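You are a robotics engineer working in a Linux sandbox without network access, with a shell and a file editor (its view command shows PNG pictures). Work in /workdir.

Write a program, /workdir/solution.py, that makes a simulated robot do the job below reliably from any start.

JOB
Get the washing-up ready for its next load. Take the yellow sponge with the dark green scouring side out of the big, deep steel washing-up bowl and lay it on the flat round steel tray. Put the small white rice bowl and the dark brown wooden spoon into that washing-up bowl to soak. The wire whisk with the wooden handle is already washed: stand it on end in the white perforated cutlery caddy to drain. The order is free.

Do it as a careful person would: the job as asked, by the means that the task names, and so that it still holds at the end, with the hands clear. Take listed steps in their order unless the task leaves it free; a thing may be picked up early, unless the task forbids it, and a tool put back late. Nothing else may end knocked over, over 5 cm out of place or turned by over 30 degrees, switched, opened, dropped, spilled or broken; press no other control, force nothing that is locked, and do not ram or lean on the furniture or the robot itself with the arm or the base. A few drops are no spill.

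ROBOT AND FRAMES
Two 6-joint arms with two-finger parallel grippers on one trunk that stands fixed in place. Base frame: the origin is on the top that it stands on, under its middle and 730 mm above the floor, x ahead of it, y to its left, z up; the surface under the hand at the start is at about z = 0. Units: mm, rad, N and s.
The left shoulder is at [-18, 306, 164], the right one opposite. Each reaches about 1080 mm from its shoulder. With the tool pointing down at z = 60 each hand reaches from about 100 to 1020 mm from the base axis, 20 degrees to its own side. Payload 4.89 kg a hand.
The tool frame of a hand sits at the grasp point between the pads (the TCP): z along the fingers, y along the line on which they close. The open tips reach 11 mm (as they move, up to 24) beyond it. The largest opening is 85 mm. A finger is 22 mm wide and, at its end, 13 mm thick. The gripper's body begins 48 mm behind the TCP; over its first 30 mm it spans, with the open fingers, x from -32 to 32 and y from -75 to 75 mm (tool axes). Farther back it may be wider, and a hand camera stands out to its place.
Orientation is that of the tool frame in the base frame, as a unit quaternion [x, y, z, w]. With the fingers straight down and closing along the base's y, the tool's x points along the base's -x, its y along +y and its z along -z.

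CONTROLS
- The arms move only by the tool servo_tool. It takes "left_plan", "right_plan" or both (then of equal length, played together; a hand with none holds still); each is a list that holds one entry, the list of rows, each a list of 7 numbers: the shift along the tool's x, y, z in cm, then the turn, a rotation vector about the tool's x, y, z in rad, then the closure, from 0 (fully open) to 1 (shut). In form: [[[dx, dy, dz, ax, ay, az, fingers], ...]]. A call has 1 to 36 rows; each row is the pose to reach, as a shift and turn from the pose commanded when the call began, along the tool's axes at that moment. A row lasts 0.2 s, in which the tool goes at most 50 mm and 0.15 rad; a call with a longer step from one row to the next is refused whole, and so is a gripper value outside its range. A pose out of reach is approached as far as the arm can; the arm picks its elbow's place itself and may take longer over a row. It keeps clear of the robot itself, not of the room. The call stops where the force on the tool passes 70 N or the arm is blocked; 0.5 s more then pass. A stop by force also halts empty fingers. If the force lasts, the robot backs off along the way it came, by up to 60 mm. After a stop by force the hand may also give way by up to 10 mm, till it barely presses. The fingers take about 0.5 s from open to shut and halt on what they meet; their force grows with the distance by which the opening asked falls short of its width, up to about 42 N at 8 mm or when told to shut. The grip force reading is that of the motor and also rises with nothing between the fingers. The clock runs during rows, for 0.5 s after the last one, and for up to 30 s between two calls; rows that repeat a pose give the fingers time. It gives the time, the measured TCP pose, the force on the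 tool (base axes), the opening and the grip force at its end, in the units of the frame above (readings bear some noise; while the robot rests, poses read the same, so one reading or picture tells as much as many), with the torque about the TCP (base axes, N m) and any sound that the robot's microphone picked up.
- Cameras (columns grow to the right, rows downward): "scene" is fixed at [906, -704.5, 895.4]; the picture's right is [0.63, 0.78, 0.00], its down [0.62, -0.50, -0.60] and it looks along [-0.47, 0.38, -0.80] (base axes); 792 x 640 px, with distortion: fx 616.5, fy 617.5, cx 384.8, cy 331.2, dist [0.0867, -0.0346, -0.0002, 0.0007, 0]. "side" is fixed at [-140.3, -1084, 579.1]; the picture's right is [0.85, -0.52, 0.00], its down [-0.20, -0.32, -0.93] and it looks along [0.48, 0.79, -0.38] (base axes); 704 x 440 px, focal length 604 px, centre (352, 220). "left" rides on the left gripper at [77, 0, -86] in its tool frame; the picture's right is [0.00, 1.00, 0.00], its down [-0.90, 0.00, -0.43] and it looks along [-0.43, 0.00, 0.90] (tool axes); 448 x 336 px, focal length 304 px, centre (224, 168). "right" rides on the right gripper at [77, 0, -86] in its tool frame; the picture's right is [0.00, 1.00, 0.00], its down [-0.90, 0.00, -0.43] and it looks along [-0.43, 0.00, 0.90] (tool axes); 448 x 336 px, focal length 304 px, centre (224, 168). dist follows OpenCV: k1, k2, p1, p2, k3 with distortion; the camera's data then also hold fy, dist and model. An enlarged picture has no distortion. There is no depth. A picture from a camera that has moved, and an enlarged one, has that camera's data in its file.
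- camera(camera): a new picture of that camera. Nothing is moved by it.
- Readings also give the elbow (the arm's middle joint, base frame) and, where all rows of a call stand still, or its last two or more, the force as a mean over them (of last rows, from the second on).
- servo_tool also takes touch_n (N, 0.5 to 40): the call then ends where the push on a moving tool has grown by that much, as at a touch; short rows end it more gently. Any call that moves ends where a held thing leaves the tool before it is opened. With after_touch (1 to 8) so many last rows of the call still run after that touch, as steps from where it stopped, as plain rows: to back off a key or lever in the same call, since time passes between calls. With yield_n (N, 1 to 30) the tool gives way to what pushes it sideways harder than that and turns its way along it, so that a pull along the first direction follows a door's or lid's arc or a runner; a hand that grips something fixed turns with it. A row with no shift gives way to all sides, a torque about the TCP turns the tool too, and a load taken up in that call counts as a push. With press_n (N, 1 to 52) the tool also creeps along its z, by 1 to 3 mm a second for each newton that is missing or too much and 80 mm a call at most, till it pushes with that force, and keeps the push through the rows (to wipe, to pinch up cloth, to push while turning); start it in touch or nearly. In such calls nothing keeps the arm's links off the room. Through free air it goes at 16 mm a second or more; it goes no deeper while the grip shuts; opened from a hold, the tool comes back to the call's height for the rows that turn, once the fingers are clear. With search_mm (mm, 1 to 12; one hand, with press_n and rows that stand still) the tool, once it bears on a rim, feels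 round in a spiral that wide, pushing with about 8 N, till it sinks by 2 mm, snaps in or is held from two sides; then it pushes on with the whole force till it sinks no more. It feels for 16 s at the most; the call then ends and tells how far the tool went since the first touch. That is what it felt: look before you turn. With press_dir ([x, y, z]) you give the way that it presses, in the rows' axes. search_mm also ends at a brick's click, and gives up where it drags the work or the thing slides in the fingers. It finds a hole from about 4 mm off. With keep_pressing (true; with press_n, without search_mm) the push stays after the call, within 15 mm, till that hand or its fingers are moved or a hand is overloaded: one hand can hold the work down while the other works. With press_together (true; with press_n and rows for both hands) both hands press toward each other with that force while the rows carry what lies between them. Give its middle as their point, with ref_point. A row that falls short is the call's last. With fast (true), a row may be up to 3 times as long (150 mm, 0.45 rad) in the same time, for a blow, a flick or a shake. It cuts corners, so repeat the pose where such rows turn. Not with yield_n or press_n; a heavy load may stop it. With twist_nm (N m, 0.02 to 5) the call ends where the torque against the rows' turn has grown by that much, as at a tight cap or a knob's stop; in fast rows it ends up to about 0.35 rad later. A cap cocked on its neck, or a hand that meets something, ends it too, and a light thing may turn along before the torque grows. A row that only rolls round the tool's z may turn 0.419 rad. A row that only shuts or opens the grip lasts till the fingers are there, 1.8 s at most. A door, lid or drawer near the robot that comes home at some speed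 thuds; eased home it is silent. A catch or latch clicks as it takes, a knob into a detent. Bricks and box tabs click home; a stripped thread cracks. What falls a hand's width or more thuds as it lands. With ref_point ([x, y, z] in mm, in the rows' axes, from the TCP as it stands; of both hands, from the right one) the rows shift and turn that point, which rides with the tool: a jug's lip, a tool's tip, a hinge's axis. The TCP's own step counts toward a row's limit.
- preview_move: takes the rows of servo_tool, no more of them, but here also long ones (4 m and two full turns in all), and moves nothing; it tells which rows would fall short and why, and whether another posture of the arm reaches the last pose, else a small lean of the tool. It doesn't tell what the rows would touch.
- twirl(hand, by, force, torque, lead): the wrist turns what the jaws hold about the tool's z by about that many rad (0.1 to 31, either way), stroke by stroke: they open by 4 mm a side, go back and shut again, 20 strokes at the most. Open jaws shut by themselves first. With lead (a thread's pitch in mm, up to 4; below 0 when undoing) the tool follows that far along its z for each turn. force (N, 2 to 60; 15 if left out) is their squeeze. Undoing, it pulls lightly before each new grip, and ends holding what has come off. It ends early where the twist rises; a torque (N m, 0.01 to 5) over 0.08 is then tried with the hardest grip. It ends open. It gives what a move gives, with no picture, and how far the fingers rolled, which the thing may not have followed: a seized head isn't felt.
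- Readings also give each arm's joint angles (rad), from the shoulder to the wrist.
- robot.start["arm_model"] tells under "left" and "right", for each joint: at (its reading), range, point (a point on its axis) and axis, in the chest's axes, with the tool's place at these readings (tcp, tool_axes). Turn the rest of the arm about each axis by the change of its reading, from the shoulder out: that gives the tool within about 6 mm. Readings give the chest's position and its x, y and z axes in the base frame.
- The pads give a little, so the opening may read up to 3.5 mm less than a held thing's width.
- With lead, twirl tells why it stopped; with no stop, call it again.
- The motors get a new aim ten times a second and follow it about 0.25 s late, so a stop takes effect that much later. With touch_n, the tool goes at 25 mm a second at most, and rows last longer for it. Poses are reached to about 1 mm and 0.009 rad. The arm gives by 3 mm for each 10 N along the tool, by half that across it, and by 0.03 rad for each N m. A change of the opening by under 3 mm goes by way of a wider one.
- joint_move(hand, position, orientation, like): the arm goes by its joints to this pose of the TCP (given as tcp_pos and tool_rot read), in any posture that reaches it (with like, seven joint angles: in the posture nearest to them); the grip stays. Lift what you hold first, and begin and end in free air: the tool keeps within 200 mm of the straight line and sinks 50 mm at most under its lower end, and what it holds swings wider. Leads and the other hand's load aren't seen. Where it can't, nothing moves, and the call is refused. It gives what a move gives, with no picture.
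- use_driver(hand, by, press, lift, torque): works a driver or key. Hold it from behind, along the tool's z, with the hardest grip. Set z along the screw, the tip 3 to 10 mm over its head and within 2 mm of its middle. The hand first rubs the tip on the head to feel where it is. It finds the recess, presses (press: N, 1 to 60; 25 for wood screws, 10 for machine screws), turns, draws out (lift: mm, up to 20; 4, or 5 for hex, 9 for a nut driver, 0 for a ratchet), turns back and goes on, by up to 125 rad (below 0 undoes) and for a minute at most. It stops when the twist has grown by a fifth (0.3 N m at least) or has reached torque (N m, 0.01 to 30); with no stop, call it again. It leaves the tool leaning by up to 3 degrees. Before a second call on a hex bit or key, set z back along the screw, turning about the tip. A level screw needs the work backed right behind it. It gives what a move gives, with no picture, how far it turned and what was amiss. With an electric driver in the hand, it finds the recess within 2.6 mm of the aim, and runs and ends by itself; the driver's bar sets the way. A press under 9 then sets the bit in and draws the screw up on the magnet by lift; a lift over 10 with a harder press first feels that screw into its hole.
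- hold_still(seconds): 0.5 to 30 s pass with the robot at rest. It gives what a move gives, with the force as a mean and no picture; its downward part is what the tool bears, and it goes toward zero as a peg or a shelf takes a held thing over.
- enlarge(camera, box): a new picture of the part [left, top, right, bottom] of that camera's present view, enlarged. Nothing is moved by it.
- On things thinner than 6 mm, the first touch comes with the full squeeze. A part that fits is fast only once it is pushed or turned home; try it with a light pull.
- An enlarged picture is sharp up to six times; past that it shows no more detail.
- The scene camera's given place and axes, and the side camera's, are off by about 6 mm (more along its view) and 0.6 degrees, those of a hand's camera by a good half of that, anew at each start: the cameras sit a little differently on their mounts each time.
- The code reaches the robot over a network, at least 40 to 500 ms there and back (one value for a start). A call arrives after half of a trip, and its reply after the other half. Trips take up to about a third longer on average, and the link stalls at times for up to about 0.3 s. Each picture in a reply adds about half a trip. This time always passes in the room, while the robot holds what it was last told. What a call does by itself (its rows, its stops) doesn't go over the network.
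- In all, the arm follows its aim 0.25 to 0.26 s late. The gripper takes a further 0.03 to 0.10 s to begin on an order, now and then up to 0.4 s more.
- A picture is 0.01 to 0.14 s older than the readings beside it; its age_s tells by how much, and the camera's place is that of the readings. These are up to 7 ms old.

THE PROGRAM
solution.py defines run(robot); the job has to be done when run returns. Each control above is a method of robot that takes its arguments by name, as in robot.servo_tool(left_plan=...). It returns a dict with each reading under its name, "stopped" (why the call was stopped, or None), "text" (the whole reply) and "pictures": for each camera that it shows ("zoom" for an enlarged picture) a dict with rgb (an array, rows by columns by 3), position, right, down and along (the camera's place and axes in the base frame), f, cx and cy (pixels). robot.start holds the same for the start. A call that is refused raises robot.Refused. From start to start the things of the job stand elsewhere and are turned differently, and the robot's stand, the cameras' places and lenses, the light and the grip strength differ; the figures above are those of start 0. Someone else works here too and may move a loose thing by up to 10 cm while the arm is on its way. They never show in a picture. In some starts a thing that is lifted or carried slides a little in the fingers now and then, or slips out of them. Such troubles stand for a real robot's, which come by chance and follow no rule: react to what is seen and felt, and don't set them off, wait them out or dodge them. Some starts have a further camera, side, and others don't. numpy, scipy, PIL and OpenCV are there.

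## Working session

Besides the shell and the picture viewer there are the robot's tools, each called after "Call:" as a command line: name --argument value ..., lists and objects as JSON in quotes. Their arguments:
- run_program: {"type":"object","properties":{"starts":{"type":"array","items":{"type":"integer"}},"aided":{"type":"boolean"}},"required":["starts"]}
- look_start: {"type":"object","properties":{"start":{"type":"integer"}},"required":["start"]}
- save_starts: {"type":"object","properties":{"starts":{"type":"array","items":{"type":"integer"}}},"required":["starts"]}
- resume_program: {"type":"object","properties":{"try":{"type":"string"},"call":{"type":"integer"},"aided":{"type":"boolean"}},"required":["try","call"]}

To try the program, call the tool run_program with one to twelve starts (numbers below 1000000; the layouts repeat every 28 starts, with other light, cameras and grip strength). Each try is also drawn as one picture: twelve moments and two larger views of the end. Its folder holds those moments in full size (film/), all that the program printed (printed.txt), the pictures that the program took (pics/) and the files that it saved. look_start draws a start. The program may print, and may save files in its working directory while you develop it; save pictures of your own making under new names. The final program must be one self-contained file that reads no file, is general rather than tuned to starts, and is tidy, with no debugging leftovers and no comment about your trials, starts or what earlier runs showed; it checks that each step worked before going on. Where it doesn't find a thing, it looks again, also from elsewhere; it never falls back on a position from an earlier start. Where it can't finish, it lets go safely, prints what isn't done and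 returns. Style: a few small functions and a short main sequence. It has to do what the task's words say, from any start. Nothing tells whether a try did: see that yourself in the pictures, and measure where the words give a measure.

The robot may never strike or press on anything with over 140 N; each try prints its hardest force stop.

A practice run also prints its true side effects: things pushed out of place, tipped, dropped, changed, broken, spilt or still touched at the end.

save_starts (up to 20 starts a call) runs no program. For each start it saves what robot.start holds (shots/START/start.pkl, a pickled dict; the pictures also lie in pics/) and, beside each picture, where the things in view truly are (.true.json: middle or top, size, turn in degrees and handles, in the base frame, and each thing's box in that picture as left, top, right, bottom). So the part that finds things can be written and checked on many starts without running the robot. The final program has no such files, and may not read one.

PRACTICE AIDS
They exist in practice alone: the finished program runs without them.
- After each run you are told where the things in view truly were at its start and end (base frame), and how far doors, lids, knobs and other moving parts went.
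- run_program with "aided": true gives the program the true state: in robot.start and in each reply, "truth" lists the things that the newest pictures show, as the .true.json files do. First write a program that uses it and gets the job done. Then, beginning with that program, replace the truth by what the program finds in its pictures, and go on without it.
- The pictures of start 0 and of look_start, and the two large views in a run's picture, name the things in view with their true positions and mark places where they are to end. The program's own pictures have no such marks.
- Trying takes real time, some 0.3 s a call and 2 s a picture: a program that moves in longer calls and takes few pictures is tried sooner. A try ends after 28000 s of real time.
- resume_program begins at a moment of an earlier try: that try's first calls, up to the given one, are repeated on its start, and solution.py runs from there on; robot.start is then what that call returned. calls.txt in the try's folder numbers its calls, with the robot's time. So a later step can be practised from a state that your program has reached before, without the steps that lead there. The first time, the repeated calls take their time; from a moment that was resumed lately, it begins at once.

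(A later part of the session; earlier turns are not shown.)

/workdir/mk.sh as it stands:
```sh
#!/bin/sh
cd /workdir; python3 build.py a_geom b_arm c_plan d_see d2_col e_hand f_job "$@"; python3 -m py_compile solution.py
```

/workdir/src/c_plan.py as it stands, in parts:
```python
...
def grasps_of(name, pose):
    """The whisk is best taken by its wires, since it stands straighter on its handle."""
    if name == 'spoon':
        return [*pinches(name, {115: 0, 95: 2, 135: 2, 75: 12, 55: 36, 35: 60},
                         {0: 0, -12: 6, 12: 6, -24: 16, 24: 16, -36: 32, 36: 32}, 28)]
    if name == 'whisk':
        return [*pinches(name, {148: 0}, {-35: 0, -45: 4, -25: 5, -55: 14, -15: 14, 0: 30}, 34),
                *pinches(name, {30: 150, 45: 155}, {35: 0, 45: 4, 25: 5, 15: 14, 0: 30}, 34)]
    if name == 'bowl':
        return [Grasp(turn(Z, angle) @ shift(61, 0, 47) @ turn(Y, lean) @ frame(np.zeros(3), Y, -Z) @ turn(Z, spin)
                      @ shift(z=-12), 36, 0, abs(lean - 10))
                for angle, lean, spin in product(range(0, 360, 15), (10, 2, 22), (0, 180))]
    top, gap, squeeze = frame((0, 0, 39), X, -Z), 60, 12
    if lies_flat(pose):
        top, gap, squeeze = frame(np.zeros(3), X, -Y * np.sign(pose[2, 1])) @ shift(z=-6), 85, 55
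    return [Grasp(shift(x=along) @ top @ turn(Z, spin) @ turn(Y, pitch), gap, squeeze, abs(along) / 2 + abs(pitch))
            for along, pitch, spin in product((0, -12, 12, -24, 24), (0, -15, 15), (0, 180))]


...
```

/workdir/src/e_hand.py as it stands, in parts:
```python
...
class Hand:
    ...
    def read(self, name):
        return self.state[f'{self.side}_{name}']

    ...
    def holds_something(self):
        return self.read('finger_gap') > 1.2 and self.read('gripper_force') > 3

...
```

```bash
cd /workdir; cat src/e_hand.py src/f_job.py
```

```text
# ---------------------------------------------------------------- moving the hand

class Hand:
    """One arm, with its latest readings."""

    def __init__(self, robot, side):
        self.robot, self.side, self.state, self.opening = robot, side, robot.start, 85

    def read(self, name):
        return self.state[f'{self.side}_{name}']

    @property
    def pose(self):
        pose = shift(*self.read('tcp_pos'))
        pose[:3, :3] = Rotation.from_quat(self.read('tool_rot')).as_matrix()
        return pose

    def holds_something(self):
        return self.read('finger_gap') > 1.2 and self.read('gripper_force') > 3

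    def play(self, steps, **stops):
        """One call: poses in the tool's own axes. Returns why it stopped early, or None."""
        steps = np.asarray(steps)
        rows = np.column_stack([steps[:, :3, 3] / 10, Rotation.from_matrix(steps[:, :3, :3]).as_rotvec(),
                                np.full(len(steps), 1 - self.opening / 85)])
        try:
            self.state = self.robot.servo_tool(**{f'{self.side}_plan': [rows.tolist()]}, **stops)
        except self.robot.Refused as refusal:
            raise Retry(f'a move was refused: {refusal}') from refusal
        return self.state['stopped']

    def follow(self, poses):
        """Go through the poses in free air."""
        for part in np.array_split(poses, len(poses) // 34 + 1):
            stopped = self.play(np.linalg.inv(self.pose) @ np.concatenate([part, part[-1:]]))
            if stopped or length(self.pose[:3, 3] - part[-1, :3, 3]) > 12:
                raise Retry(stopped or 'the arm did not arrive')

    def go(self, goal, step=20.0):
        self.follow(straight(self.pose, goal, step))

    def feel(self, goal, force=4, step=5.0):
        """Go gently toward the goal. Returns whether something stopped the hand on the way."""
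        poses = straight(self.pose, goal, step)
        return any(self.play(np.linalg.inv(self.pose) @ part, touch_n=force)
                   for part in np.array_split(poses, len(poses) // 36 + 1))

    def set_opening(self, opening):
        self.opening = opening
        self.play([np.eye(4)] * 3)


# ---------------------------------------------------------------- looking round

LEFT_OUT_OF_THE_WAY = frame((330, 560, 480), -X, -Z)
# Points of the table to look at, and from how far, that together show all that the right arm can work on.
LOOKOUTS = [(600, -450, 600), (400, -640, 560), (290, -380, 540), (90, -170, 500), (320, -110, 520), (470, 100, 580),
            (620, -130, 560)]
VIEW_DISTANCE = {'basin': 450, 'tray': 410, 'caddy': 370, 'bowl': 360, 'sponge': 320, 'spoon': 320, 'whisk': 330}


def viewpoint(room, start, target, distance, points):
    """A tool pose from which the camera looks down at the target past the arm, and at the points past the things."""
    options = list(product(range(0, 360, 20), (0, -12, 12, -25, 25)))
    eyes = np.array([shift(*target) @ turn(Z, yaw) @ turn(X, 180 + tilt) @ shift(z=-distance) for yaw, tilt in options])
    tools, depths = eyes @ np.linalg.inv(CAMERA), np.linspace(60, distance + target[2] - 215, 5)
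    cone = np.column_stack([placed(CAMERA, np.outer(depths, Z)), depths / depths[-1] * 55])
    lines = points + np.linspace(0.05, 0.5, 40)[:, None, None, None] * (eyes[:, None, :3, 3] - points)
    costs = room.cost([tools], 85) + np.minimum(room.cost([tools], 85, cone), 80) + np.abs(options)[:, 1]
    costs += 150 * room.meets(lines, 5).any(axis=0).mean(axis=1)
    costs += 3 * np.nan_to_num(np.abs(joints_of(tools) - joints_of(start)).sum(axis=1))
    if costs.min() == np.inf:
        raise Retry('no place to look from')
    return tools[np.argmin(costs)]


class Observer:
    """Keeps track of where the things are, with the right hand's camera."""

    def __init__(self, robot, hand):
        self.robot, self.hand = robot, hand
        self.things, self.unconfirmed, self.area = {}, set(), None
        self.mount_votes = mount_scores(robot.start['pictures']['right'])

    def snap(self):
        picture = self.robot.camera(camera='right')['pictures']['right']
        if self.hand.opening == 85:
            self.mount_votes += mount_scores(picture)
        return picture

    def snap_of(self, target, distance, name=None):
        room, self.hand.opening = Room(self.things), 85
        points = placed(self.things[name], balls_of(name)[:, :3]) if name in HALF_THICKNESS else np.array([target])
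        goal = viewpoint(Room(self.things, name), self.hand.pose, target, distance, points)
        self.hand.follow(room.route(self.hand.pose, goal, 85))
        return self.snap()

    def view_of(self, picture):
        return View(picture, MOUNT_ERRORS[self.mount_votes.argmax()], self.hand.read('finger_gap'))

    def recognise(self, views, names):
        """Note where these things show; what lies far from the area of the job is not part of it."""
        for name in names:
            sightings = [(pose, sureness) for pose, sureness in (find(view, name, self.things) for view in views)
                         if sureness >= 1 and not (self.area and self.area.clutter_height(centre_of(name, pose)) > 135)]
            if sightings:
                self.things[name] = surest(sightings)[0]
                self.unconfirmed.discard(name)

    def survey(self):
        pictures = []
        for x, y, distance in LOOKOUTS:
            with suppress(Retry):
                pictures.append(self.snap_of((x, y, 0), distance))
        views = [self.view_of(picture) for picture in pictures]
        self.recognise(views, [*RIMS, 'cup'])
        self.area = Room(self.things) if len(self.things) > 4 else None
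        self.recognise(views, WAYS_TO_LIE)

    def lookouts_for(self, name, spacing=200):
        """Where it should be and where it belongs, the former from the sides, then all the rest, nearest first."""
        known = [other for other in (name, DESTINATION.get(name)) if other in self.things]
        spots = [(centre_of(other, self.things[other]), VIEW_DISTANCE[name], other) for other in known]
        spots += [(centre + aside, *rest) for centre, *rest in spots[:1] for aside in circle(60, 3)]
        grid = np.array(list(product(range(-100, 800, spacing), range(-750, 150, spacing), [0.0])))
        grid[:, :2] += np.random.uniform(0, spacing, 2)
        grid = grid[self.area.clutter_height(grid) < 135] if self.area else grid
        nearest_first = sorted(grid, key=lambda point: length(point - spots[0][0]) if spots else 0)
        return spots + [(point, 450, None) for point in nearest_first]

    def locate(self, name):
        """Look at a thing afresh, and for it if it is not where it should be."""
        self.unconfirmed.add(name)
        for lookout in self.lookouts_for(name):
            with suppress(Retry):
                self.recognise([self.view_of(self.snap_of(*lookout))], [other for other in VIEW_DISTANCE if not self.is_done(other)])
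            if name not in self.unconfirmed:
                return
        raise Retry(f'the {name} is nowhere to be seen')

    def confirm(self, name):
        """From where the hand is, check that the thing lies as it did, and note more exactly how."""
        view, before = self.view_of(self.snap()), self.things[name]
        outline = coloured_part(name)[:, :3] if name in WAYS_TO_LIE else circle(66, 40, 60)
        pose, sureness = find(view, name, self.things)
        if sureness >= 1:
            self.things[name] = pose
        if (length(placed(pose - before, outline)).max() > 15 if sureness >= 1 else view.share_shown(before, outline) > 0.3):
            raise Retry(f'the {name} has moved')

    def is_done(self, name):
        if name in self.unconfirmed or not {name, DESTINATION.get(name)} <= self.things.keys():
            return False
        pose, vessel = self.things[name], self.things[DESTINATION[name]]
        if name == 'whisk':
            return stands(pose)
        inside = length((placed(pose, balls_of(name)[:, :3]) - vessel[:3, 3])[:, :2]).max() < (125 if name == 'sponge' else 150)
        return inside and (name != 'sponge' or lies_flat(pose))


# ---------------------------------------------------------------- the steps of the job

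# The cost of a plan from which it is worth sliding the thing to a better place first.
AWKWARD = {'spoon': 90, 'whisk': 65}


class Worker:
    """Moves the things with the right hand."""

    def __init__(self, hand, observer):
        self.hand, self.observer, self.things = hand, observer, observer.things
        self.held, self.grasp, self.taken_at, self.tried = None, None, None, []

    def rise(self):
        self.hand.go(raised(self.hand.pose, load_of(self.held, self.grasp) if self.held else NO_LOAD))

    def hover_over(self, tool):
        load = load_of(self.held, self.grasp) if self.held else NO_LOAD
        self.hand.follow(Room(self.things, self.held).route(self.hand.pose, raised(tool, load), self.grasp.gap, load))

    def lower_to(self, tool):
        if self.hand.feel(tool):
            raise Retry('something stopped the hand on its way down')

    def close_on(self, name, grasp):
        self.grasp, self.hand.opening = grasp, grasp.gap
        self.tried.append(self.things[name] @ grasp.pose)
        self.hover_over(self.things[name] @ grasp.pose)
        self.lower_to(shift(z=55) @ self.things[name] @ grasp.pose)
        self.observer.confirm(name)
        tool = self.things[name] @ grasp.pose
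        self.lower_to(shift(z=9) @ tool)
        self.hand.feel(shift(z=-6 if name in HALF_THICKNESS else 0) @ tool, 3, 1.2)
        self.hand.set_opening(grasp.squeeze)

    def take(self, name, grasp):
        self.close_on(name, grasp)
        if not self.hand.holds_something():
            raise Retry(f'the fingers missed the {name}')
        if name in HALF_THICKNESS:
            self.observer.confirm(name)
        self.held, self.taken_at = name, self.hand.pose
        self.observer.unconfirmed.add(name)
        self.rise()

    def set_down(self, tool):
        """Lower the held thing till it bears on something. Returns whether it does."""
        return self.hand.feel(shift(z=12) @ tool) or self.hand.feel(shift(z=-14) @ tool, 2, 1.5)

    def put(self, place):
        name = self.held
        self.hover_over(place)
        if name == 'whisk' and self.hand.read('finger_gap') < 12:
            raise Retry('the whisk has turned in the fingers')
        self.tried.append(place)
        self.lower_to(shift(z=35) @ place)
        bears = self.set_down(place)
        if not self.hand.holds_something() or (name == 'whisk' and not bears):
            raise Retry(f'the {name} did not come to rest in the {DESTINATION[name]}')
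        self.let_go()
        if name == 'whisk':
            self.things[name] = self.things['caddy']

    def let_go(self):
        name, self.held = self.held, None
        self.things[name] = self.hand.pose @ np.linalg.inv(self.grasp.pose)
        self.hand.set_opening(max(self.grasp.gap, 75 * (name == 'sponge')))
        self.hand.go(withdrawn(name, self.hand.pose), 10)
        self.rise()

    def drag(self, name, grasp, end):
        move = shift(*(end - self.things[name] @ grasp.pose)[:3, 3])
        self.close_on(name, grasp)
        self.hand.go(shift(z=2 + tip_reach(grasp.squeeze) - tip_reach(grasp.gap)) @ self.hand.pose)
        self.hand.feel(move @ self.hand.pose, 6)
        self.things[name] = move @ self.things[name]
        self.recover()

    def put_back(self):
        """Take what the hand still holds back to where it was; note where it was let go or lost."""
        self.hand.set_opening(self.grasp.squeeze)
        if self.hand.holds_something():
            with suppress(Retry):
                self.rise()
                self.hover_over(self.taken_at)
        if self.hand.holds_something():
            self.set_down(shift(z=(self.taken_at - self.hand.pose)[2, 3]) @ self.hand.pose)
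        self.things[self.held] = shift(*(self.hand.pose - self.taken_at)[:2, 3]) @ self.things[self.held]
        self.held = None

    def recover(self):
        """Empty the hand, open it and lift it clear."""
        if self.held:
            self.put_back()
        if self.grasp and self.hand.opening < self.grasp.gap:
            self.hand.set_opening(self.grasp.gap)
        self.rise()

    def advance(self, name, attempt):
        """One go at a thing: carry it to its place, or first slide it clear if it is awkward to take."""
        if name not in self.observer.unconfirmed or DESTINATION[name] not in self.things:
            self.observer.locate(DESTINATION[name])
        self.observer.locate(name)
        if self.observer.is_done(name):
            return
        plan = plan_carry(name, self.things, self.tried)
        if name in HALF_THICKNESS and plan.cost > AWKWARD[name] + 15 * attempt:
            sliding = plan_drag(name, self.things, self.tried)
            if sliding.cost + AWKWARD[name] / 2 < plan.cost:
                return self.drag(name, sliding.grasp, sliding.end)
        if plan is NO_PLAN:
            raise Retry(f'there is no room to move the {name}')
        self.take(name, plan.grasp)
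        self.put(plan.end)
        self.observer.locate(name)


def run(robot):
    hand, attempts = Hand(robot, 'right'), Counter()
    observer = Observer(robot, hand)
    worker = Worker(hand, observer)
    with suppress(Retry):
        Hand(robot, 'left').go(LEFT_OUT_OF_THE_WAY, 40)
    observer.survey()
    while todo := [name for name in DESTINATION if not observer.is_done(name) and attempts[name] < 12]:
        name = min(todo, key=lambda name: attempts[name] // 4)
        try:
            worker.advance(name, attempts[name])
        except Retry as trouble:
            print(f'{name}: {trouble}')
            with suppress(Retry):
                worker.recover()
        attempts[name] += 1
    with suppress(Retry):
        hand.go(shift(z=100) @ hand.pose)
    left_over = [name for name in DESTINATION if not observer.is_done(name)]
    print('Not done: ' + ', '.join(left_over) if left_over else 'All done.')
```

```bash
cd /workdir; cat src/d_see.py src/d2_col.py
```

```text
# ---------------------------------------------------------------- what the hand's camera shows

CAMERA = frame((77, 0, -86), Y, np.array([-0.43, 0, 0.902]))
MOUNT_ERRORS = np.array(list(product(range(-13, 14), repeat=3)))
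CELL = 2.0
AREA = np.dstack(np.meshgrid(CELL * np.arange(576) - 200, CELL * np.arange(640) - 860))


class View:
    """A picture from the hand, with its colours taken relative to the table's and the robot itself left out."""

    def __init__(self, picture, mount_error, gap):
        given = frame(np.array(picture['position']), np.array(picture['right']), np.array(picture['along']))
        self.tool, self.axes, self.focal = given @ np.linalg.inv(CAMERA), given[:3, :3].T, picture['f']
        self.eye = given[:3, 3] + self.tool[:3, :3] @ mount_error
        self.middle = np.array([picture['cx'], picture['cy']]) - 0.5
        rgb = picture['rgb'].astype(np.float32)
        pixels = (np.dstack(np.indices(rgb.shape[:2])[::-1]) - self.middle) / self.focal
        self.rays = unit(np.dstack([pixels, np.ones(rgb.shape[:2])]) @ self.axes)
        self.open = np.ones(rgb.shape[:2], bool)
        for *centre, radius in robot_balls(self.tool, gap) - (*self.eye, 0):
            if length(centre) > radius + 20:
                self.open &= self.rays @ centre < np.sqrt(dot(centre, centre) - radius ** 2)
        self.inner = cv2.erode(self.open.astype(np.uint8), np.ones((5, 5)), borderValue=0) > 0
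        grey = self.open & (np.ptp(rgb, axis=2) < 0.2 * rgb[..., 1])
        self.rgb = rgb / (np.median(rgb[grey], axis=0) if grey.any() else np.float32(150))
        self.light = np.log(self.rgb.mean(axis=2) + 0.2)

    def project(self, points):
        """Pixels, and how many pixels a millimetre spans there."""
        local = (points - self.eye) @ self.axes.T
        scale = self.focal / np.maximum(local[..., 2], 1)
        return self.middle + local[..., :2] * scale[..., None], scale

    def outside(self, pixels, centres, radii):
        """How far, in mm, each pixel lies outside the outline of some balls."""
        spots, scale = self.project(centres)
        return ((length(pixels[:, None] - spots) + 0.5) / scale - radii).min(axis=1)

    def on_level(self, rays, height):
        return self.eye + rays * (height - self.eye[2]) / np.minimum(rays[..., 2:], -0.05)

    def from_above(self, image, height):
        """An image of this view as a map of the area at this height."""
        lens = np.array([[self.focal, 0, self.middle[0]], [0, self.focal, self.middle[1]], Z])
        grid = np.column_stack([CELL * X, CELL * Y, np.r_[AREA[0, 0], height] - self.eye])
        return cv2.warpPerspective(image.astype(np.float32), lens @ self.axes @ grid, AREA.shape[1::-1],
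                                   flags=cv2.INTER_LINEAR | cv2.WARP_INVERSE_MAP)

    def sample(self, image, points):
        pixels = self.project(points)[0].astype(np.float32).reshape(-1, points.shape[-2], 2)
        return cv2.remap(np.asarray(image, np.float32), pixels, None, cv2.INTER_LINEAR).reshape(points.shape[:-1])

    def share_shown(self, pose, points):
        return self.sample(self.inner, placed(pose, points)).mean()


def robot_balls(tool, gap):
    """Balls (base frame) that cover what the camera can see of the robot."""
    fingers = [(x, s * (gap / 2 + 5 + 0.3 * back), tip_reach(gap) - 4 - back, 9 + 0.2 * back)
               for s, x, back in product((-1, 1), (-7, 0, 7), range(0, 60, 6))]
    hand = np.vstack([fingers, hand_balls(gap)[12:29] + (0, 0, 0, 6)])
    side, elbow = (part[0] for part in skeleton(joints_of(tool[None]))[:2])
    body = [(*point, radius) for a, b, radius in MAST + own_links(side, elbow) if np.isfinite(b).all()
            for point in np.linspace(a, b, int(2 * length(b - a) / radius) + 2)]
    return np.vstack([np.column_stack([placed(tool, hand[:, :3]), hand[:, 3]]), body])


def mount_scores(picture):
    """How well each offset of the camera from its given place fits the edges of the fully open pads."""
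    view = View(picture, np.zeros(3), 85)
    edges = [((9, 42.5, 11), (-9, 42.5, 11), -Y), ((-11, 42.5, 8), (-11, 42.5, -22), -Y),
             ((11, 44, 11), (11, 48, 11), Z), ((11, 44, 8), (11, 44, -22), Y)]
    sides = [np.vstack([(np.linspace(a, b, 8) + step * across) * (1, finger, 1)
                        for (a, b, across), finger in product(edges, (-1, 1))]) for step in (0.7, -0.7)]
    image = np.log(cv2.GaussianBlur(view.rgb.mean(axis=2), (0, 0), 0.8) + 0.1)
    bright, dark = (view.sample(image, placed(view.tool, points - MOUNT_ERRORS[:, None])) for points in sides)
    return np.tanh(2 * (bright - dark)).sum(axis=1)


# ---------------------------------------------------------------- finding the vessels by their rims

# For each height, the radii of the edges there, below 0 where it gets darker outward; and the match that counts.
RIMS = {'basin': {137: (146, 154, -160, 164)}, 'tray': {40: (-132, 140, -147), 4: (-51, 56, -93)},
        'caddy': {106: (3, -11)}, 'bowl': {60: (63.5, -68)}, 'jug': {144: (59,), 3: (-38, 42)}}
MATCH_NEEDED = {'basin': 0.4, 'tray': 0.35, 'caddy': 0.5, 'bowl': 0.36, 'jug': 0.5}


def slopes(image):
    """The slope at each pixel as a complex number, with all clear edges counting the same."""
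    slope = cv2.Sobel(image, cv2.CV_32F, 1, 0) + np.complex64(1j) * cv2.Sobel(image, cv2.CV_32F, 0, 1)
    return slope / np.hypot(np.abs(slope), np.float32(0.15))


@cache
def rim_spectrum(name, height, yaw):
    cells = np.fft.ifftshift(AREA - AREA[len(AREA) // 2, AREA.shape[1] // 2], axes=(0, 1))
    radius = radius_round(cells @ turn(Z, yaw)[:2, :2], CORES.get(name, 0)).astype(np.float32)
    weight = sum(np.sign(edge) * np.exp(-((radius - abs(edge)) / 1.6) ** 2) for edge in RIMS[name][height])
    return fft2((slopes(radius) * weight / np.abs(weight).sum()).astype(np.complex64)).conj()


def find_vessel(view, name, known):
    """Its pose and how sure that is, from 1 up. A part of the rim will do where the vessel was known to stand."""
    yaws, spectra = range(0, 90, 6) if name in CORES else [0], 0
    for height in RIMS[name]:
        blur = max(0.3 * CELL * view.focal / max(view.eye[2] - height, 60), 0.4)
        level = view.from_above(cv2.GaussianBlur(view.light, (0, 0), blur), height)
        plain = view.from_above(view.open & (np.ptp(view.rgb, axis=2) < 0.3), height)
        edges = fft2(slopes(level) * (cv2.blur(plain, (3, 3)) > 0.99))
        spectra += edges * np.array([rim_spectrum(name, height, yaw) for yaw in yaws])
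    matches = ifft2(spectra).real / len(RIMS[name])
    turned, row, column = np.unravel_index(matches.argmax(), matches.shape)
    pose, sureness = shift(*AREA[row, column]) @ turn(Z, yaws[turned]), matches.max() / MATCH_NEEDED[name]
    if name == 'bowl' and known is not None and length((pose - known)[:3, 3]) < 12:
        sureness /= max(view.share_shown(pose, circle(66, 40, 60)), 0.4)
    return pose, sureness


# ---------------------------------------------------------------- finding the other things by their colours

# How a thing can lie: its middle's height, its top's, its roll, and the least and most length and width it shows.
WAYS_TO_LIE = {'sponge': [(41, 77, 0, (100, 150), (22, 90)), (17, 34, -90, (95, 150), (55, 100))],
               'spoon': [(3, 4, 0, (110, 260), (18, 50))], 'whisk': [(8.5, 9, 0, (64, 125), (11, 32))]}
MISFIT_ALLOWED = {'sponge': 0.9, 'spoon': 0.7, 'whisk': 0.7}
NEAR = {'sponge': 10, 'spoon': 35, 'whisk': 35}


@cache
def coloured_part(name):
    """Balls (x, y, z, radius) that outline the part of a thing that is told by its colour."""
    if name == 'sponge':
        grid = np.array(list(product(*(np.linspace(-1, 1, count) for count in (21, 4, 13)))))
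        angle, radius, z = (grid[(np.abs(grid) == 1).sum(axis=1) > 1] * (0.428, 11, 33.5) + 132 * Y).T
        return np.column_stack([radius * np.sin(angle), radius * np.cos(angle) - 132, z, np.full(len(z), 3)])
    z, radius = {'spoon': ((5, 130, 154, 165, 176, 190), (5.7, 3.5, 4, 12, 15.5, 11)),
                 'whisk': ((6, 20, 60, 81), (7.5, 8.5, 8.5, 6))}[name]
    return np.array([(0, 0, h, np.interp(h, z, radius)) for h in np.arange(z[0], z[-1] + 1, 3)])


def colour_masks(view, name):
    """Where the picture has the colour of a thing, from faintly (as under water) to clearly."""
    light = np.log(cv2.GaussianBlur(view.rgb, (0, 0), 0.6) + 0.1)
    red, yellow = light[..., 0] - light[..., 1], light[..., 1] - light[..., 2]
    if name == 'cup':
        tint, levels = yellow, [1.1]
    elif name == 'sponge':
        tint, levels = np.maximum(-red, yellow / 2) * ((red < 0.1) & (yellow > 0.03) & (yellow < 1.1)), [0.1, 0.15, 0.22]
    else:
        tint, levels = red * ((yellow > 0.53 * red) == (name == 'whisk')), [0.02, 0.045, 0.09, 0.16, 0.26]
    return [((tint > level) & view.open).astype(np.uint8) for level in levels]


class Patch:
    """The outline, or a part of it, of an area of a thing's colour in a view."""

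    def __init__(self, view, mask, contour):
        self.view, self.mask, self.rays = view, mask, view.rays[contour[:, 1], contour[:, 0]]
        outline = contour[view.inner[contour[:, 1], contour[:, 0]]]
        self.outline, self.whole = outline[::len(outline) // 90 + 1], len(outline) == len(contour)

    @cached_property
    def away(self):
        return cv2.distanceTransform(self.view.open & (1 - self.mask), cv2.DIST_L2, 3)

    def rectangle(self, height):
        """The pose, the length and the width of a level rectangle round it."""
        middle, sizes, degrees = cv2.minAreaRect(self.view.on_level(self.rays, height)[:, :2].astype(np.float32))
        return shift(*middle) @ turn(Z, degrees + 90 * np.argmax(sizes)), max(sizes), min(sizes)

    def misfits(self, centres, radii):
        """How far its outline is from that of some balls, and how far each ball lies from the colour."""
        scale = self.view.project(centres)[1]
        distances = self.view.outside(self.outline, centres, radii), self.view.sample(self.away, centres) / scale
        return np.concatenate(distances) / (1 + 1 / scale.mean())


def contours_in(mask):
    contours = cv2.findContours(mask, cv2.RETR_EXTERNAL, cv2.CHAIN_APPROX_NONE)[0]
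    return [contour[:, 0] for contour in contours if cv2.contourArea(contour) > 120]


def patches_of(view, name):
    patches = (Patch(view, mask, contour) for mask in colour_masks(view, name) for contour in contours_in(mask))
    return [patch for patch in patches if len(patch.outline) > 20]


def patches_near(view, name, pose):
    """For each strength of the colour, all the outlines that run close to a thing at this pose."""
    balls = coloured_part(name)
    for mask in colour_masks(view, name):
        points = np.vstack([np.zeros((0, 2), int), *contours_in(mask)])
        patch = Patch(view, mask, points[view.outside(points, placed(pose, balls[:, :3]), balls[:, 3]) < NEAR[name]])
        if len(patch.outline) > 30:
            yield patch


def centre_of(name, pose):
    return placed(pose, coloured_part(name)[:, :3]).mean(axis=0) if name in WAYS_TO_LIE else pose[:3, 3]


def fitted(name, pose, patch, leeway):
    """The pose near this one that fits the patch best, and how good the fit is, from 1 up.
    The leeway is for shifts (mm) and turns (degrees) along the base's axes."""
    balls, pivot = coloured_part(name), centre_of(name, pose)

    def moved(change):
        step = change * leeway
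        return shift(*pivot + step[:3]) @ turn(step[3:], 1) @ shift(*-pivot) @ pose

    def misfits(change):
        return np.r_[patch.misfits(placed(moved(change), balls[:, :3]), balls[:, 3]), change]

    best = least_squares(misfits, np.zeros(6), lambda change: approx_fprime(change, misfits, 0.3 / np.array(leeway)),
                         loss='soft_l1', max_nfev=15, ftol=0.01)
    return moved(best.x), MISFIT_ALLOWED[name] * len(patch.outline) / (2 * best.cost + 1)


def lying_poses(name, patch):
    """Ways in which the thing could lie on a level surface to give the patch."""
    for height, top, roll, lengths, widths in WAYS_TO_LIE[name]:
        level, long, wide = patch.rectangle(top)
        if lengths[0] < long < lengths[1] and widths[0] < wide < widths[1]:
            lying = turn(X, roll) if name == 'sponge' else frame(-coloured_part(name)[:, 2].mean() * X, Z, X)
            yield from (level @ turn(Z, flip) @ shift(z=height) @ lying for flip in (0, 180))


def wires_shown(view, whisk):
    """How much more of fine lines there is where the whisk's wires would be than beside them."""
    across, along = np.meshgrid(np.arange(-24, 25, 1.5), np.arange(90, 172, 2))
    points = placed(whisk, np.dstack([0 * along, across, along]))
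    lines = np.tanh(np.abs(np.diff(view.sample(view.light, points), 2)) / 0.08)
    inside = (np.abs(across) <= np.interp(along, (104, 135), (3, 10)))[:, 1:-1]
    return (lines[inside].mean() - lines[~inside].mean()) * (view.sample(view.inner, points).mean() > 0.8)


def surest(sightings):
    return max(sightings, key=lambda sighting: sighting[1], default=(None, 0))


def sightings_anywhere(view, name):
    """Where the whole thing shows, each with how sure that is."""
    for patch in patches_of(view, name):
        for guess in lying_poses(name, patch):
            pose, sureness = fitted(name, guess, patch, (30, 30, 0.05, 0.05, 0.05, 20))
            wires = wires_shown(view, pose) / 0.07 if name == 'whisk' else 1
            if min(sureness, wires) >= 1 and view.share_shown(pose, coloured_part(name)[:, :3]) > 0.9:
                yield pose, sureness * wires


def sightings_near(view, name, known):
    """The same where it was known to lie, for which a part of it and a looser fit will do."""
    for patch in patches_near(view, name, known):
        pose, sureness = fitted(name, known, patch, (2, 2, 0.05, 0.05, 0.05, 2))
        if length(placed(pose - known, coloured_part(name)[:, :3])).max() < 15:
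            yield pose, 2 * sureness


def handle_shows_in(view, caddy):
    """Whether the view looks down into the caddy and the whisk's handle shows in its opening."""
    rim = ((view.on_level(view.rays, 107) - caddy[:3, 3]) @ caddy[:3, :3])[..., :2]
    handle = colour_masks(view, 'whisk')[2] & (radius_round(rim, CORES['caddy']) < 11)
    return unit(view.eye - caddy[:3, 3])[2] > 0.96 and handle.sum() * (view.eye[2] / view.focal) ** 2 > 100


def find(view, name, things):
    """Where the view shows a thing, and how sure that is; less than 1 does not count."""
    if name in RIMS:
        return find_vessel(view, name, things.get(name))
    if name == 'cup':
        boxes = (patch.rectangle(70) for patch in patches_of(view, name) if patch.whole)
        return surest([(pose, 2 * wide / long) for pose, long, wide in boxes if 55 < wide < long < 170])
    if name == 'whisk' and 'caddy' in things and handle_shows_in(view, things['caddy']):
        return things['caddy'], np.inf
    pose, sureness = surest(sightings_anywhere(view, name))
    return surest(sightings_near(view, name, things[name])) if pose is None and name in things else (pose, sureness)
```

```bash
cd /workdir; cat src/shim_log.py src/shim_watch.py src/shim_whisk.py src/shim_swing.py ll.sh sm.sh; for s in 13 15 1 0 103 100; do echo == $s; ./ll.sh runs/024_start$s 200 | grep "TRUE\|gap" | cut -c1-170 | tail -14; done
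```

```text
import json,time as _time
LOG=open('log.txt','w',buffering=1); RECORD=open('looks.jsonl','w',buffering=1)
def log(*a): print(*a,file=LOG)
_play=Hand.play
def _logged(self,steps,**k):
    r=_play(self,steps,**k); log('  ',self.state['time'],len(steps),k or '',self.read('tcp_pos'),'F',self.read('contact_force'),'gap',self.read('finger_gap'),self.read('gripper_force'),(r or '')[:90],[l for l in self.state['text'].split('\n') if 'sound' in l or 'heard' in l] or ''); return r
Hand.play=_logged
def brief(name,p): return f"{centre_of(name,p).round().astype(int).tolist()} yaw {np.degrees(np.arctan2(*p[1::-1,2 if name in HALF_THICKNESS else 0])):.0f}"
_find=find; PIC=[0]
def find(view,name,things):
    p,s=_find(view,name,things)
    if s>=1 or name in WANT: log(f'      see {name} {s:.1f}',brief(name,p) if p is not None else '')
    return p,s
WANT=set()
_snap=Observer.snap
def snap(self):
    p=_snap(self); PIC[0]+=1; log(f'    PIC {PIC[0]}',np.round(p['position']),'mount',MOUNT_ERRORS[self.mount_votes.argmax()])
    print(json.dumps(dict(gap=self.hand.read('finger_gap'),mount=MOUNT_ERRORS[self.mount_votes.argmax()].tolist(),things={k:v.round(3).tolist() for k,v in self.things.items()})),file=RECORD)
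    return p
Observer.snap=snap
def _wrap(cls,fn):
    f=getattr(cls,fn)
    def g(self,*a):
        log('==',fn,*[x for x in a if isinstance(x,(str,int))])
        if fn in('locate','confirm'): WANT.clear(); WANT.add(a[0])
        try: return f(self,*a)
        except Retry as e: log('!! RETRY in',fn,e); raise
    setattr(cls,fn,g)
for _f in ('locate','confirm'): _wrap(Observer,_f)
for _f in ('advance','take','put','drag','recover'): _wrap(Worker,_f)
def _plan(f):
    def g(name,things,tried):
        t=_time.process_time(); p=f(name,things,tried)
        log('  PLAN',f.__name__,name,f'{p.cost:.0f}',p.grasp and (p.grasp.pose[:3,3].round().tolist(),p.grasp[1:3],round(float(p.grasp.cost)),'tilt',round(np.degrees(np.arccos(-(things[name]@p.grasp.pose)[2,2]))),p.end[:3,3].round().tolist()),f'{_time.process_time()-t:.1f}s'); return p
    return g
plan_carry=_plan(plan_carry); plan_drag=_plan(plan_drag)

WATCH=[None]
def watch(hand):
    r=hand.robot.camera(camera='scene'); T={t['name']+('_top' if 'top' in t else ''):t for t in r['truth']}; CALL[0]+=1
    w=T.get('wire egg whisk'); c=T.get('cutlery caddy_top'); out=''
    if w: out=f"whisk {w['centre']} yaw {w['yaw']} tilt {w['tilt']} z {w['foot_top_z']} in hand {(hand.pose[:3,:3].T@(np.array(w['centre'])-hand.pose[:3,3])).round()}"
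    log('        TRUE',out,'caddy',c and c['top'])
_p2=Hand.play
def _watched(self,steps,**k):
    r=_p2(self,steps,**k)
    if WATCH[0] and WATCH[0].held=='whisk' and 'truth' in self.robot.start: watch(self)
    return r
Hand.play=_watched
_init=Worker.__init__
def _i(self,*a): _init(self,*a); WATCH[0]=self
Worker.__init__=_i
_h=Worker.hover_over
def _hov(self,tool):
    _h(self,tool)
    if self.held=='whisk': self.observer.snap()
Worker.hover_over=_hov
CALL=[0]

DESTINATION={'whisk':'caddy'}
LOOKOUTS=LOOKOUTS[:5]

def _put(self,place):
    for k in range(8):
        for goal in (place,self.taken_at):
            self.hand.follow(Room(self.things,self.held).route(self.hand.pose,raised(goal,load_of(self.held,self.grasp)),self.grasp.gap,load_of(self.held,self.grasp)))
            if self.hand.read('finger_gap')<12:
                self.observer.snap(); self.hand.set_opening(85); self.observer.snap(); raise SystemExit
    raise SystemExit
Worker.put=_put
_run=run
def run(robot):
    with suppress(SystemExit): _run(robot)
#!/bin/bash
sed -e "s/; the commanded pose.*//" -e "s/the force on the tool changed by.*/TOUCH/" -e "s/ (right hand)//" -e "s/\.0\b//g" -e "s/'touch_n': //" -e "s/  */ /g" $1/log.txt | cut -c1-${2:-200}
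#!/bin/bash
# compact summary of runs: plans, retries, failed looks
for d in /workdir/runs/$1*; do echo "-- $(basename $d): pics $(grep -c 'PIC' $d/log.txt)"; ./ll.sh $d 400 | awk '/PLAN/{printf "%s:%s=%s ", substr($2,6),$3,$4} /^== locate/{n=$3;k=0} /PIC/{k++} /^== (advance|take|drag)/{ if(k>1 && n!="") printf "[%s looks %d] ",n,k; n=""} /RETRY in advance/{sub(/.*advance /,""); printf "!(%s) ",substr($0,1,45); n=""} /sound|heard/{printf "SOUND "} END{if(k>1&&n!="") printf "[%s looks %d] ",n,k; print ""}'; done
== 13
 54.2 23 {4} [397.5, -11.5, 78.7] F [-0.4, 0.5, -0.3] gap 34.2 0.1 
 57.4 9 {4} [396.3, -11.8, 34.5] F [-0.2, 0.2, -0.2] gap 34.2 0.1 
 60.2 14 {3} [395.4, -12.7, 25.5] F [0, 0.1, 1.6] gap 34.2 0.1 stopped in row 10: TOUCH
 62 3 [396, -12.4, 26.4] F [-0.8, -0.9, 3.4] gap 19.6 42.8 
 65.4 10 [395.9, -11.6, 194.6] F [0.2, 0.4, 0.1] gap 19.6 42.6 
 TRUE whisk [353, -59, 177] yaw 48 tilt 0 z [168, 185] in hand [51. -1. 43.] caddy [287, -493, 2]
 73.1 32 [301.4, -474.6, 328] F [0, -0.2, -0.2] gap 19.6 42.5 
 TRUE whisk [290, -488, 264] yaw -53 tilt 90 z [175, 353] in hand [50. -1. 43.] caddy [287, -493, 2]
 80.8 32 [397.3, -14, 194.5] F [0.3, 0.3, -0.4] gap 18.7 42.9 
 TRUE whisk [354, -61, 175] yaw 49 tilt 2 z [163, 187] in hand [50. -0. 45.] caddy [287, -493, 2]
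 88.5 32 [303, -473.7, 327.2] F [0.3, -0.2, -0.6] gap 2.1 35.3 
 TRUE whisk [307, -476, 259] yaw 64 tilt 91 z [169, 348] in hand [62. 5. 28.] caddy [287, -493, 2]
 91.2 3 [303, -473.7, 327.1] F [0.2, -0.2, 0.5] gap 85.1 0.1 ['heard: thud']
 TRUE whisk [354, -523, 9] yaw 93 tilt 0 z [0, 18] in hand [285. 70. 142.] caddy [287, -493, 2]
== 15
 38.8 10 [379.2, -122, 225.5] F [0.5, -0.5, -0.4] gap 85.2 0 
 47.2 9 [390.8, -255.6, 193] F [0.6, -0.4, 0.1] gap 33.7 0.1 
 52.4 23 {4} [388.2, -257.7, 78.7] F [0.2, 0.7, -0.4] gap 33.7 0.1 
 55.4 10 {4} [387.3, -256.8, 33.7] F [0.4, 0.5, -0.8] gap 33.7 0 
 58.2 13 {3} [388.1, -256.7, 23] F [-0.3, -0.1, -0.3] gap 33.7 0 stopped in row 11: TOUCH
 59.6 3 [388.4, -256.6, 24.1] F [-0.7, -0.2, 3.1] gap 18.8 37.6 
 62.5 10 [385.5, -255.2, 194.7] F [0.7, -0.1, -0.9] gap 18.8 37.7 
 TRUE whisk [386, -195, 179] yaw -90 tilt 0 z [170, 188] in hand [-60. -0. 16.] caddy None
 68.5 26 [335.9, -336.9, 319.6] F [0.7, 0.4, -0.1] gap 18.5 37.3 
 TRUE whisk [323, -349, 259] yaw 24 tilt 94 z [169, 349] in hand [-61. 0. 18.] caddy None
 74.5 26 [387.1, -256.1, 193.4] F [-0.5, 0.5, -0.1] gap 2.7 31.4 
 TRUE whisk [386, -190, 195] yaw -91 tilt 116 z [180, 210] in hand [-66. 2. -2.] caddy None
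 76.5 3 [387, -256.2, 193.2] F [-0.6, 0.6, -0.7] gap 85.2 0.1 
 TRUE whisk [348, -191, 207] yaw -94 tilt 113 z [193, 221] in hand [-65. 40. -14.] caddy None
== 1
 90.8 32 [327.2, -440.8, 328.9] F [0, 0.5, 1.1] gap 18.7 30.1 
 TRUE whisk [329, -462, 263] yaw 84 tilt 96 z [173, 353] in hand [42. -1. 55.] caddy [326, -461, 2]
 97.9 32 [345.4, 8.4, 196.7] F [0.5, 0, 0] gap 18.7 29.7 
 TRUE whisk [350, -57, 175] yaw 95 tilt 15 z [154, 197] in hand [41. -0. 55.] caddy [326, -461, 2]
 105 32 [324.8, -439.4, 329.9] F [-0.4, -0.6, -0.2] gap 18.7 30 
 TRUE whisk [327, -460, 264] yaw 83 tilt 96 z [174, 354] in hand [42. 0. 55.] caddy [326, -461, 2]
 112 32 [351, 8.1, 195.1] F [0.3, 0.2, -0.3] gap 18.7 30.1 
 TRUE whisk [356, -57, 174] yaw 95 tilt 15 z [152, 196] in hand [42. -1. 55.] caddy [326, -461, 2]
 119.1 32 [322.2, -440.2, 332] F [-0.7, 0.3, 0.1] gap 18.7 29.3 
 TRUE whisk [324, -461, 267] yaw 83 tilt 97 z [177, 356] in hand [42. -0. 54.] caddy [326, -461, 2]
 126.2 32 [349.7, 8.5, 196.2] F [0.3, 1.1, 0.8] gap 3.6 24.8 
 TRUE whisk [343, -61, 191] yaw 85 tilt 86 z [161, 221] in hand [54. 11. 43.] caddy [326, -461, 2]
 128.2 3 [349.8, 8.4, 196.2] F [-0.1, 0, 0.1] gap 84.7 0.1 ['heard: thud']
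 TRUE whisk [380, 35, 9] yaw 67 tilt 0 z [0, 18] in hand [-127. -32. 140.] caddy [326, -461, 2]
== 0
 145.9 3 [396.4, -284.8, 148.5] F [0, 0, 0] gap 33.9 0 
 147.5 4 [396.8, -285.3, 192.5] F [-0.6, 0.2, 1] gap 33.9 0.1 
 152.4 18 [368.8, -154.6, 227.2] F [0, -0.6, -0.8] gap 85.3 0.1 
 163.3 15 [390.5, -295.8, 194] F [0.9, -0.1, 0.1] gap 33.7 0.1 
 168.8 23 {4} [387.9, -296, 80.4] F [0.4, -0.9, -0.4] gap 33.7 0.1 
 172.3 10 {4} [384.7, -293.7, 33.3] F [-0.1, 0.5, 0.3] gap 33.7 0 
 175.1 13 {3} [386.7, -294.3, 25.2] F [-0.5, -0.1, 0.9] gap 33.7 0 stopped in row 9: TOUCH
 176.7 3 [386.9, -294.6, 26.3] F [-1.2, -0.4, 3.1] gap 5.4 40.1 
 180.2 10 [386.4, -293.6, 195] F [1.2, -0.8, -0.1] gap 4.5 37.1 
 TRUE whisk [376, -230, 179] yaw -79 tilt 87 z [168, 190] in hand [-57. 11. 32.] caddy [302, -214, 2]
 187.8 31 [311.6, -243.5, 325.8] F [-0.4, 0.8, 0.6] gap 4.5 38.1 
 TRUE whisk [317, -224, 262] yaw -157 tilt 78 z [173, 351] in hand [-57. 12. 32.] caddy [302, -214, 2]
 190.9 3 [311.6, -243.5, 325.8] F [-0.3, 1.2, -1] gap 84.7 0.1 ['heard: thud']
 TRUE whisk [334, -205, 83] yaw 53 tilt 120 z [1, 165] in hand [-227. 33. 90.] caddy [304, -214, 2]
== 103
 73.9 3 [268.3, -348.9, 339.7] F [0, 0.8, 0.2] gap 33.9 0 
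 75.2 3 [267.4, -348.6, 359.6] F [0.5, 0.3, -0.2] gap 33.9 0 
 79.7 16 [282.5, -250.8, 228.5] F [0.1, -0.2, -1.2] gap 84.9 0.1 
 87.4 21 [287.6, -180.3, 189.9] F [-0.8, 0, 0.6] gap 34.2 0 
 92.7 23 {4} [289.1, -181.7, 74.8] F [0.1, -0.3, 0.1] gap 34.2 0 
 95.9 9 {4} [287.9, -185.2, 30.2] F [0, 0.4, 0.8] gap 34.2 0 
 98.5 13 {3} [289.1, -185.1, 22.5] F [1, -1.1, 0.5] gap 34.2 0.1 stopped in row 9: TOUCH
 100.1 3 [289.1, -185, 23] F [0.3, 0.7, 3] gap 7.3 39.6 
 103.5 10 [288.4, -185.3, 192.1] F [0, 0.4, -0.1] gap 7.3 39.7 
 TRUE whisk [276, -254, 180] yaw 80 tilt 90 z [169, 191] in hand [30. -0. 64.] caddy [283, -418, 2]
 110.6 30 [277.1, -389.2, 333] F [0.1, -0.3, -1] gap 7.3 40.3 
 TRUE whisk [280, -404, 262] yaw 105 tilt 90 z [173, 352] in hand [29. 0. 67.] caddy [283, -418, 2]
 113.2 3 [277.1, -389.3, 333] F [1, 0.4, -0.1] gap 84.9 0 ['heard: thud']
 TRUE whisk [283, -404, 92] yaw -88 tilt 90 z [3, 181] in hand [125. 3. 207.] caddy [283, -418, 2]
== 100
 117.1 26 [392.3, -218.2, 194.2] F [0.2, 0.6, 1.5] gap 18.3 24.7 
 TRUE whisk [390, -145, 176] yaw -88 tilt 1 z [167, 186] in hand [-49. 2. 57.] caddy [237, -279, 2]
 123.1 26 [259.7, -292, 329.3] F [0, -0.4, 0.1] gap 18.3 24.2 
 TRUE whisk [243, -284, 256] yaw -90 tilt 91 z [167, 346] in hand [-49. 2. 57.] caddy [237, -279, 2]
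 129 26 [392.7, -218.1, 195] F [0.4, 0.3, 0] gap 18.3 23.7 
 TRUE whisk [391, -145, 177] yaw -88 tilt 0 z [168, 186] in hand [-49. 1. 57.] caddy [237, -279, 2]
 135 26 [258.9, -291.7, 332.4] F [-0.2, 1.2, -0.4] gap 18.3 24.2 
 TRUE whisk [243, -284, 259] yaw -87 tilt 91 z [170, 349] in hand [-50. 1. 57.] caddy [237, -279, 2]
 140.9 26 [392.1, -218.7, 193.2] F [-0.4, -1.1, 0.4] gap 18.3 24 
 TRUE whisk [390, -145, 175] yaw -88 tilt 1 z [165, 185] in hand [-50. 1. 57.] caddy [237, -279, 2]
 146.9 26 [257.8, -293.1, 329.8] F [0.4, 0.7, -0.4] gap 18.3 23.7 
 TRUE whisk [241, -286, 257] yaw -82 tilt 91 z [167, 346] in hand [-49. 1. 57.] caddy [237, -279, 2]
 152.9 26 [394.4, -217.8, 195.5] F [-0.1, 0, -0.2] gap 18.3 24.2 
 TRUE whisk [393, -144, 178] yaw -88 tilt 1 z [168, 188] in hand [-50. 1. 57.] caddy [237, -279, 2]
```

```bash
cd /workdir; cp -r src old/src5; python3 - <<'E'
import re
p='src/c_plan.py'; s=open(p).read()
s=s.replace("{-35: 0, -45: 4, -25: 5, -55: 14, -15: 14, 0: 30}, 34),","{-35: 0, -45: 4, -25: 5, -55: 14, -15: 14, 0: 30}, 34, 17),")
open(p,'w').write(s)
p='src/shim_swing.py'; s=open(p).read()
s=s.replace("if self.hand.read('finger_gap')<12:","if not self.hand.holds_something():").replace("range(8)","range(5)")
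open(p,'w').write(s)
E
./mk.sh shim_log shim_watch shim_whisk shim_swing
```

```text
(no output)
```

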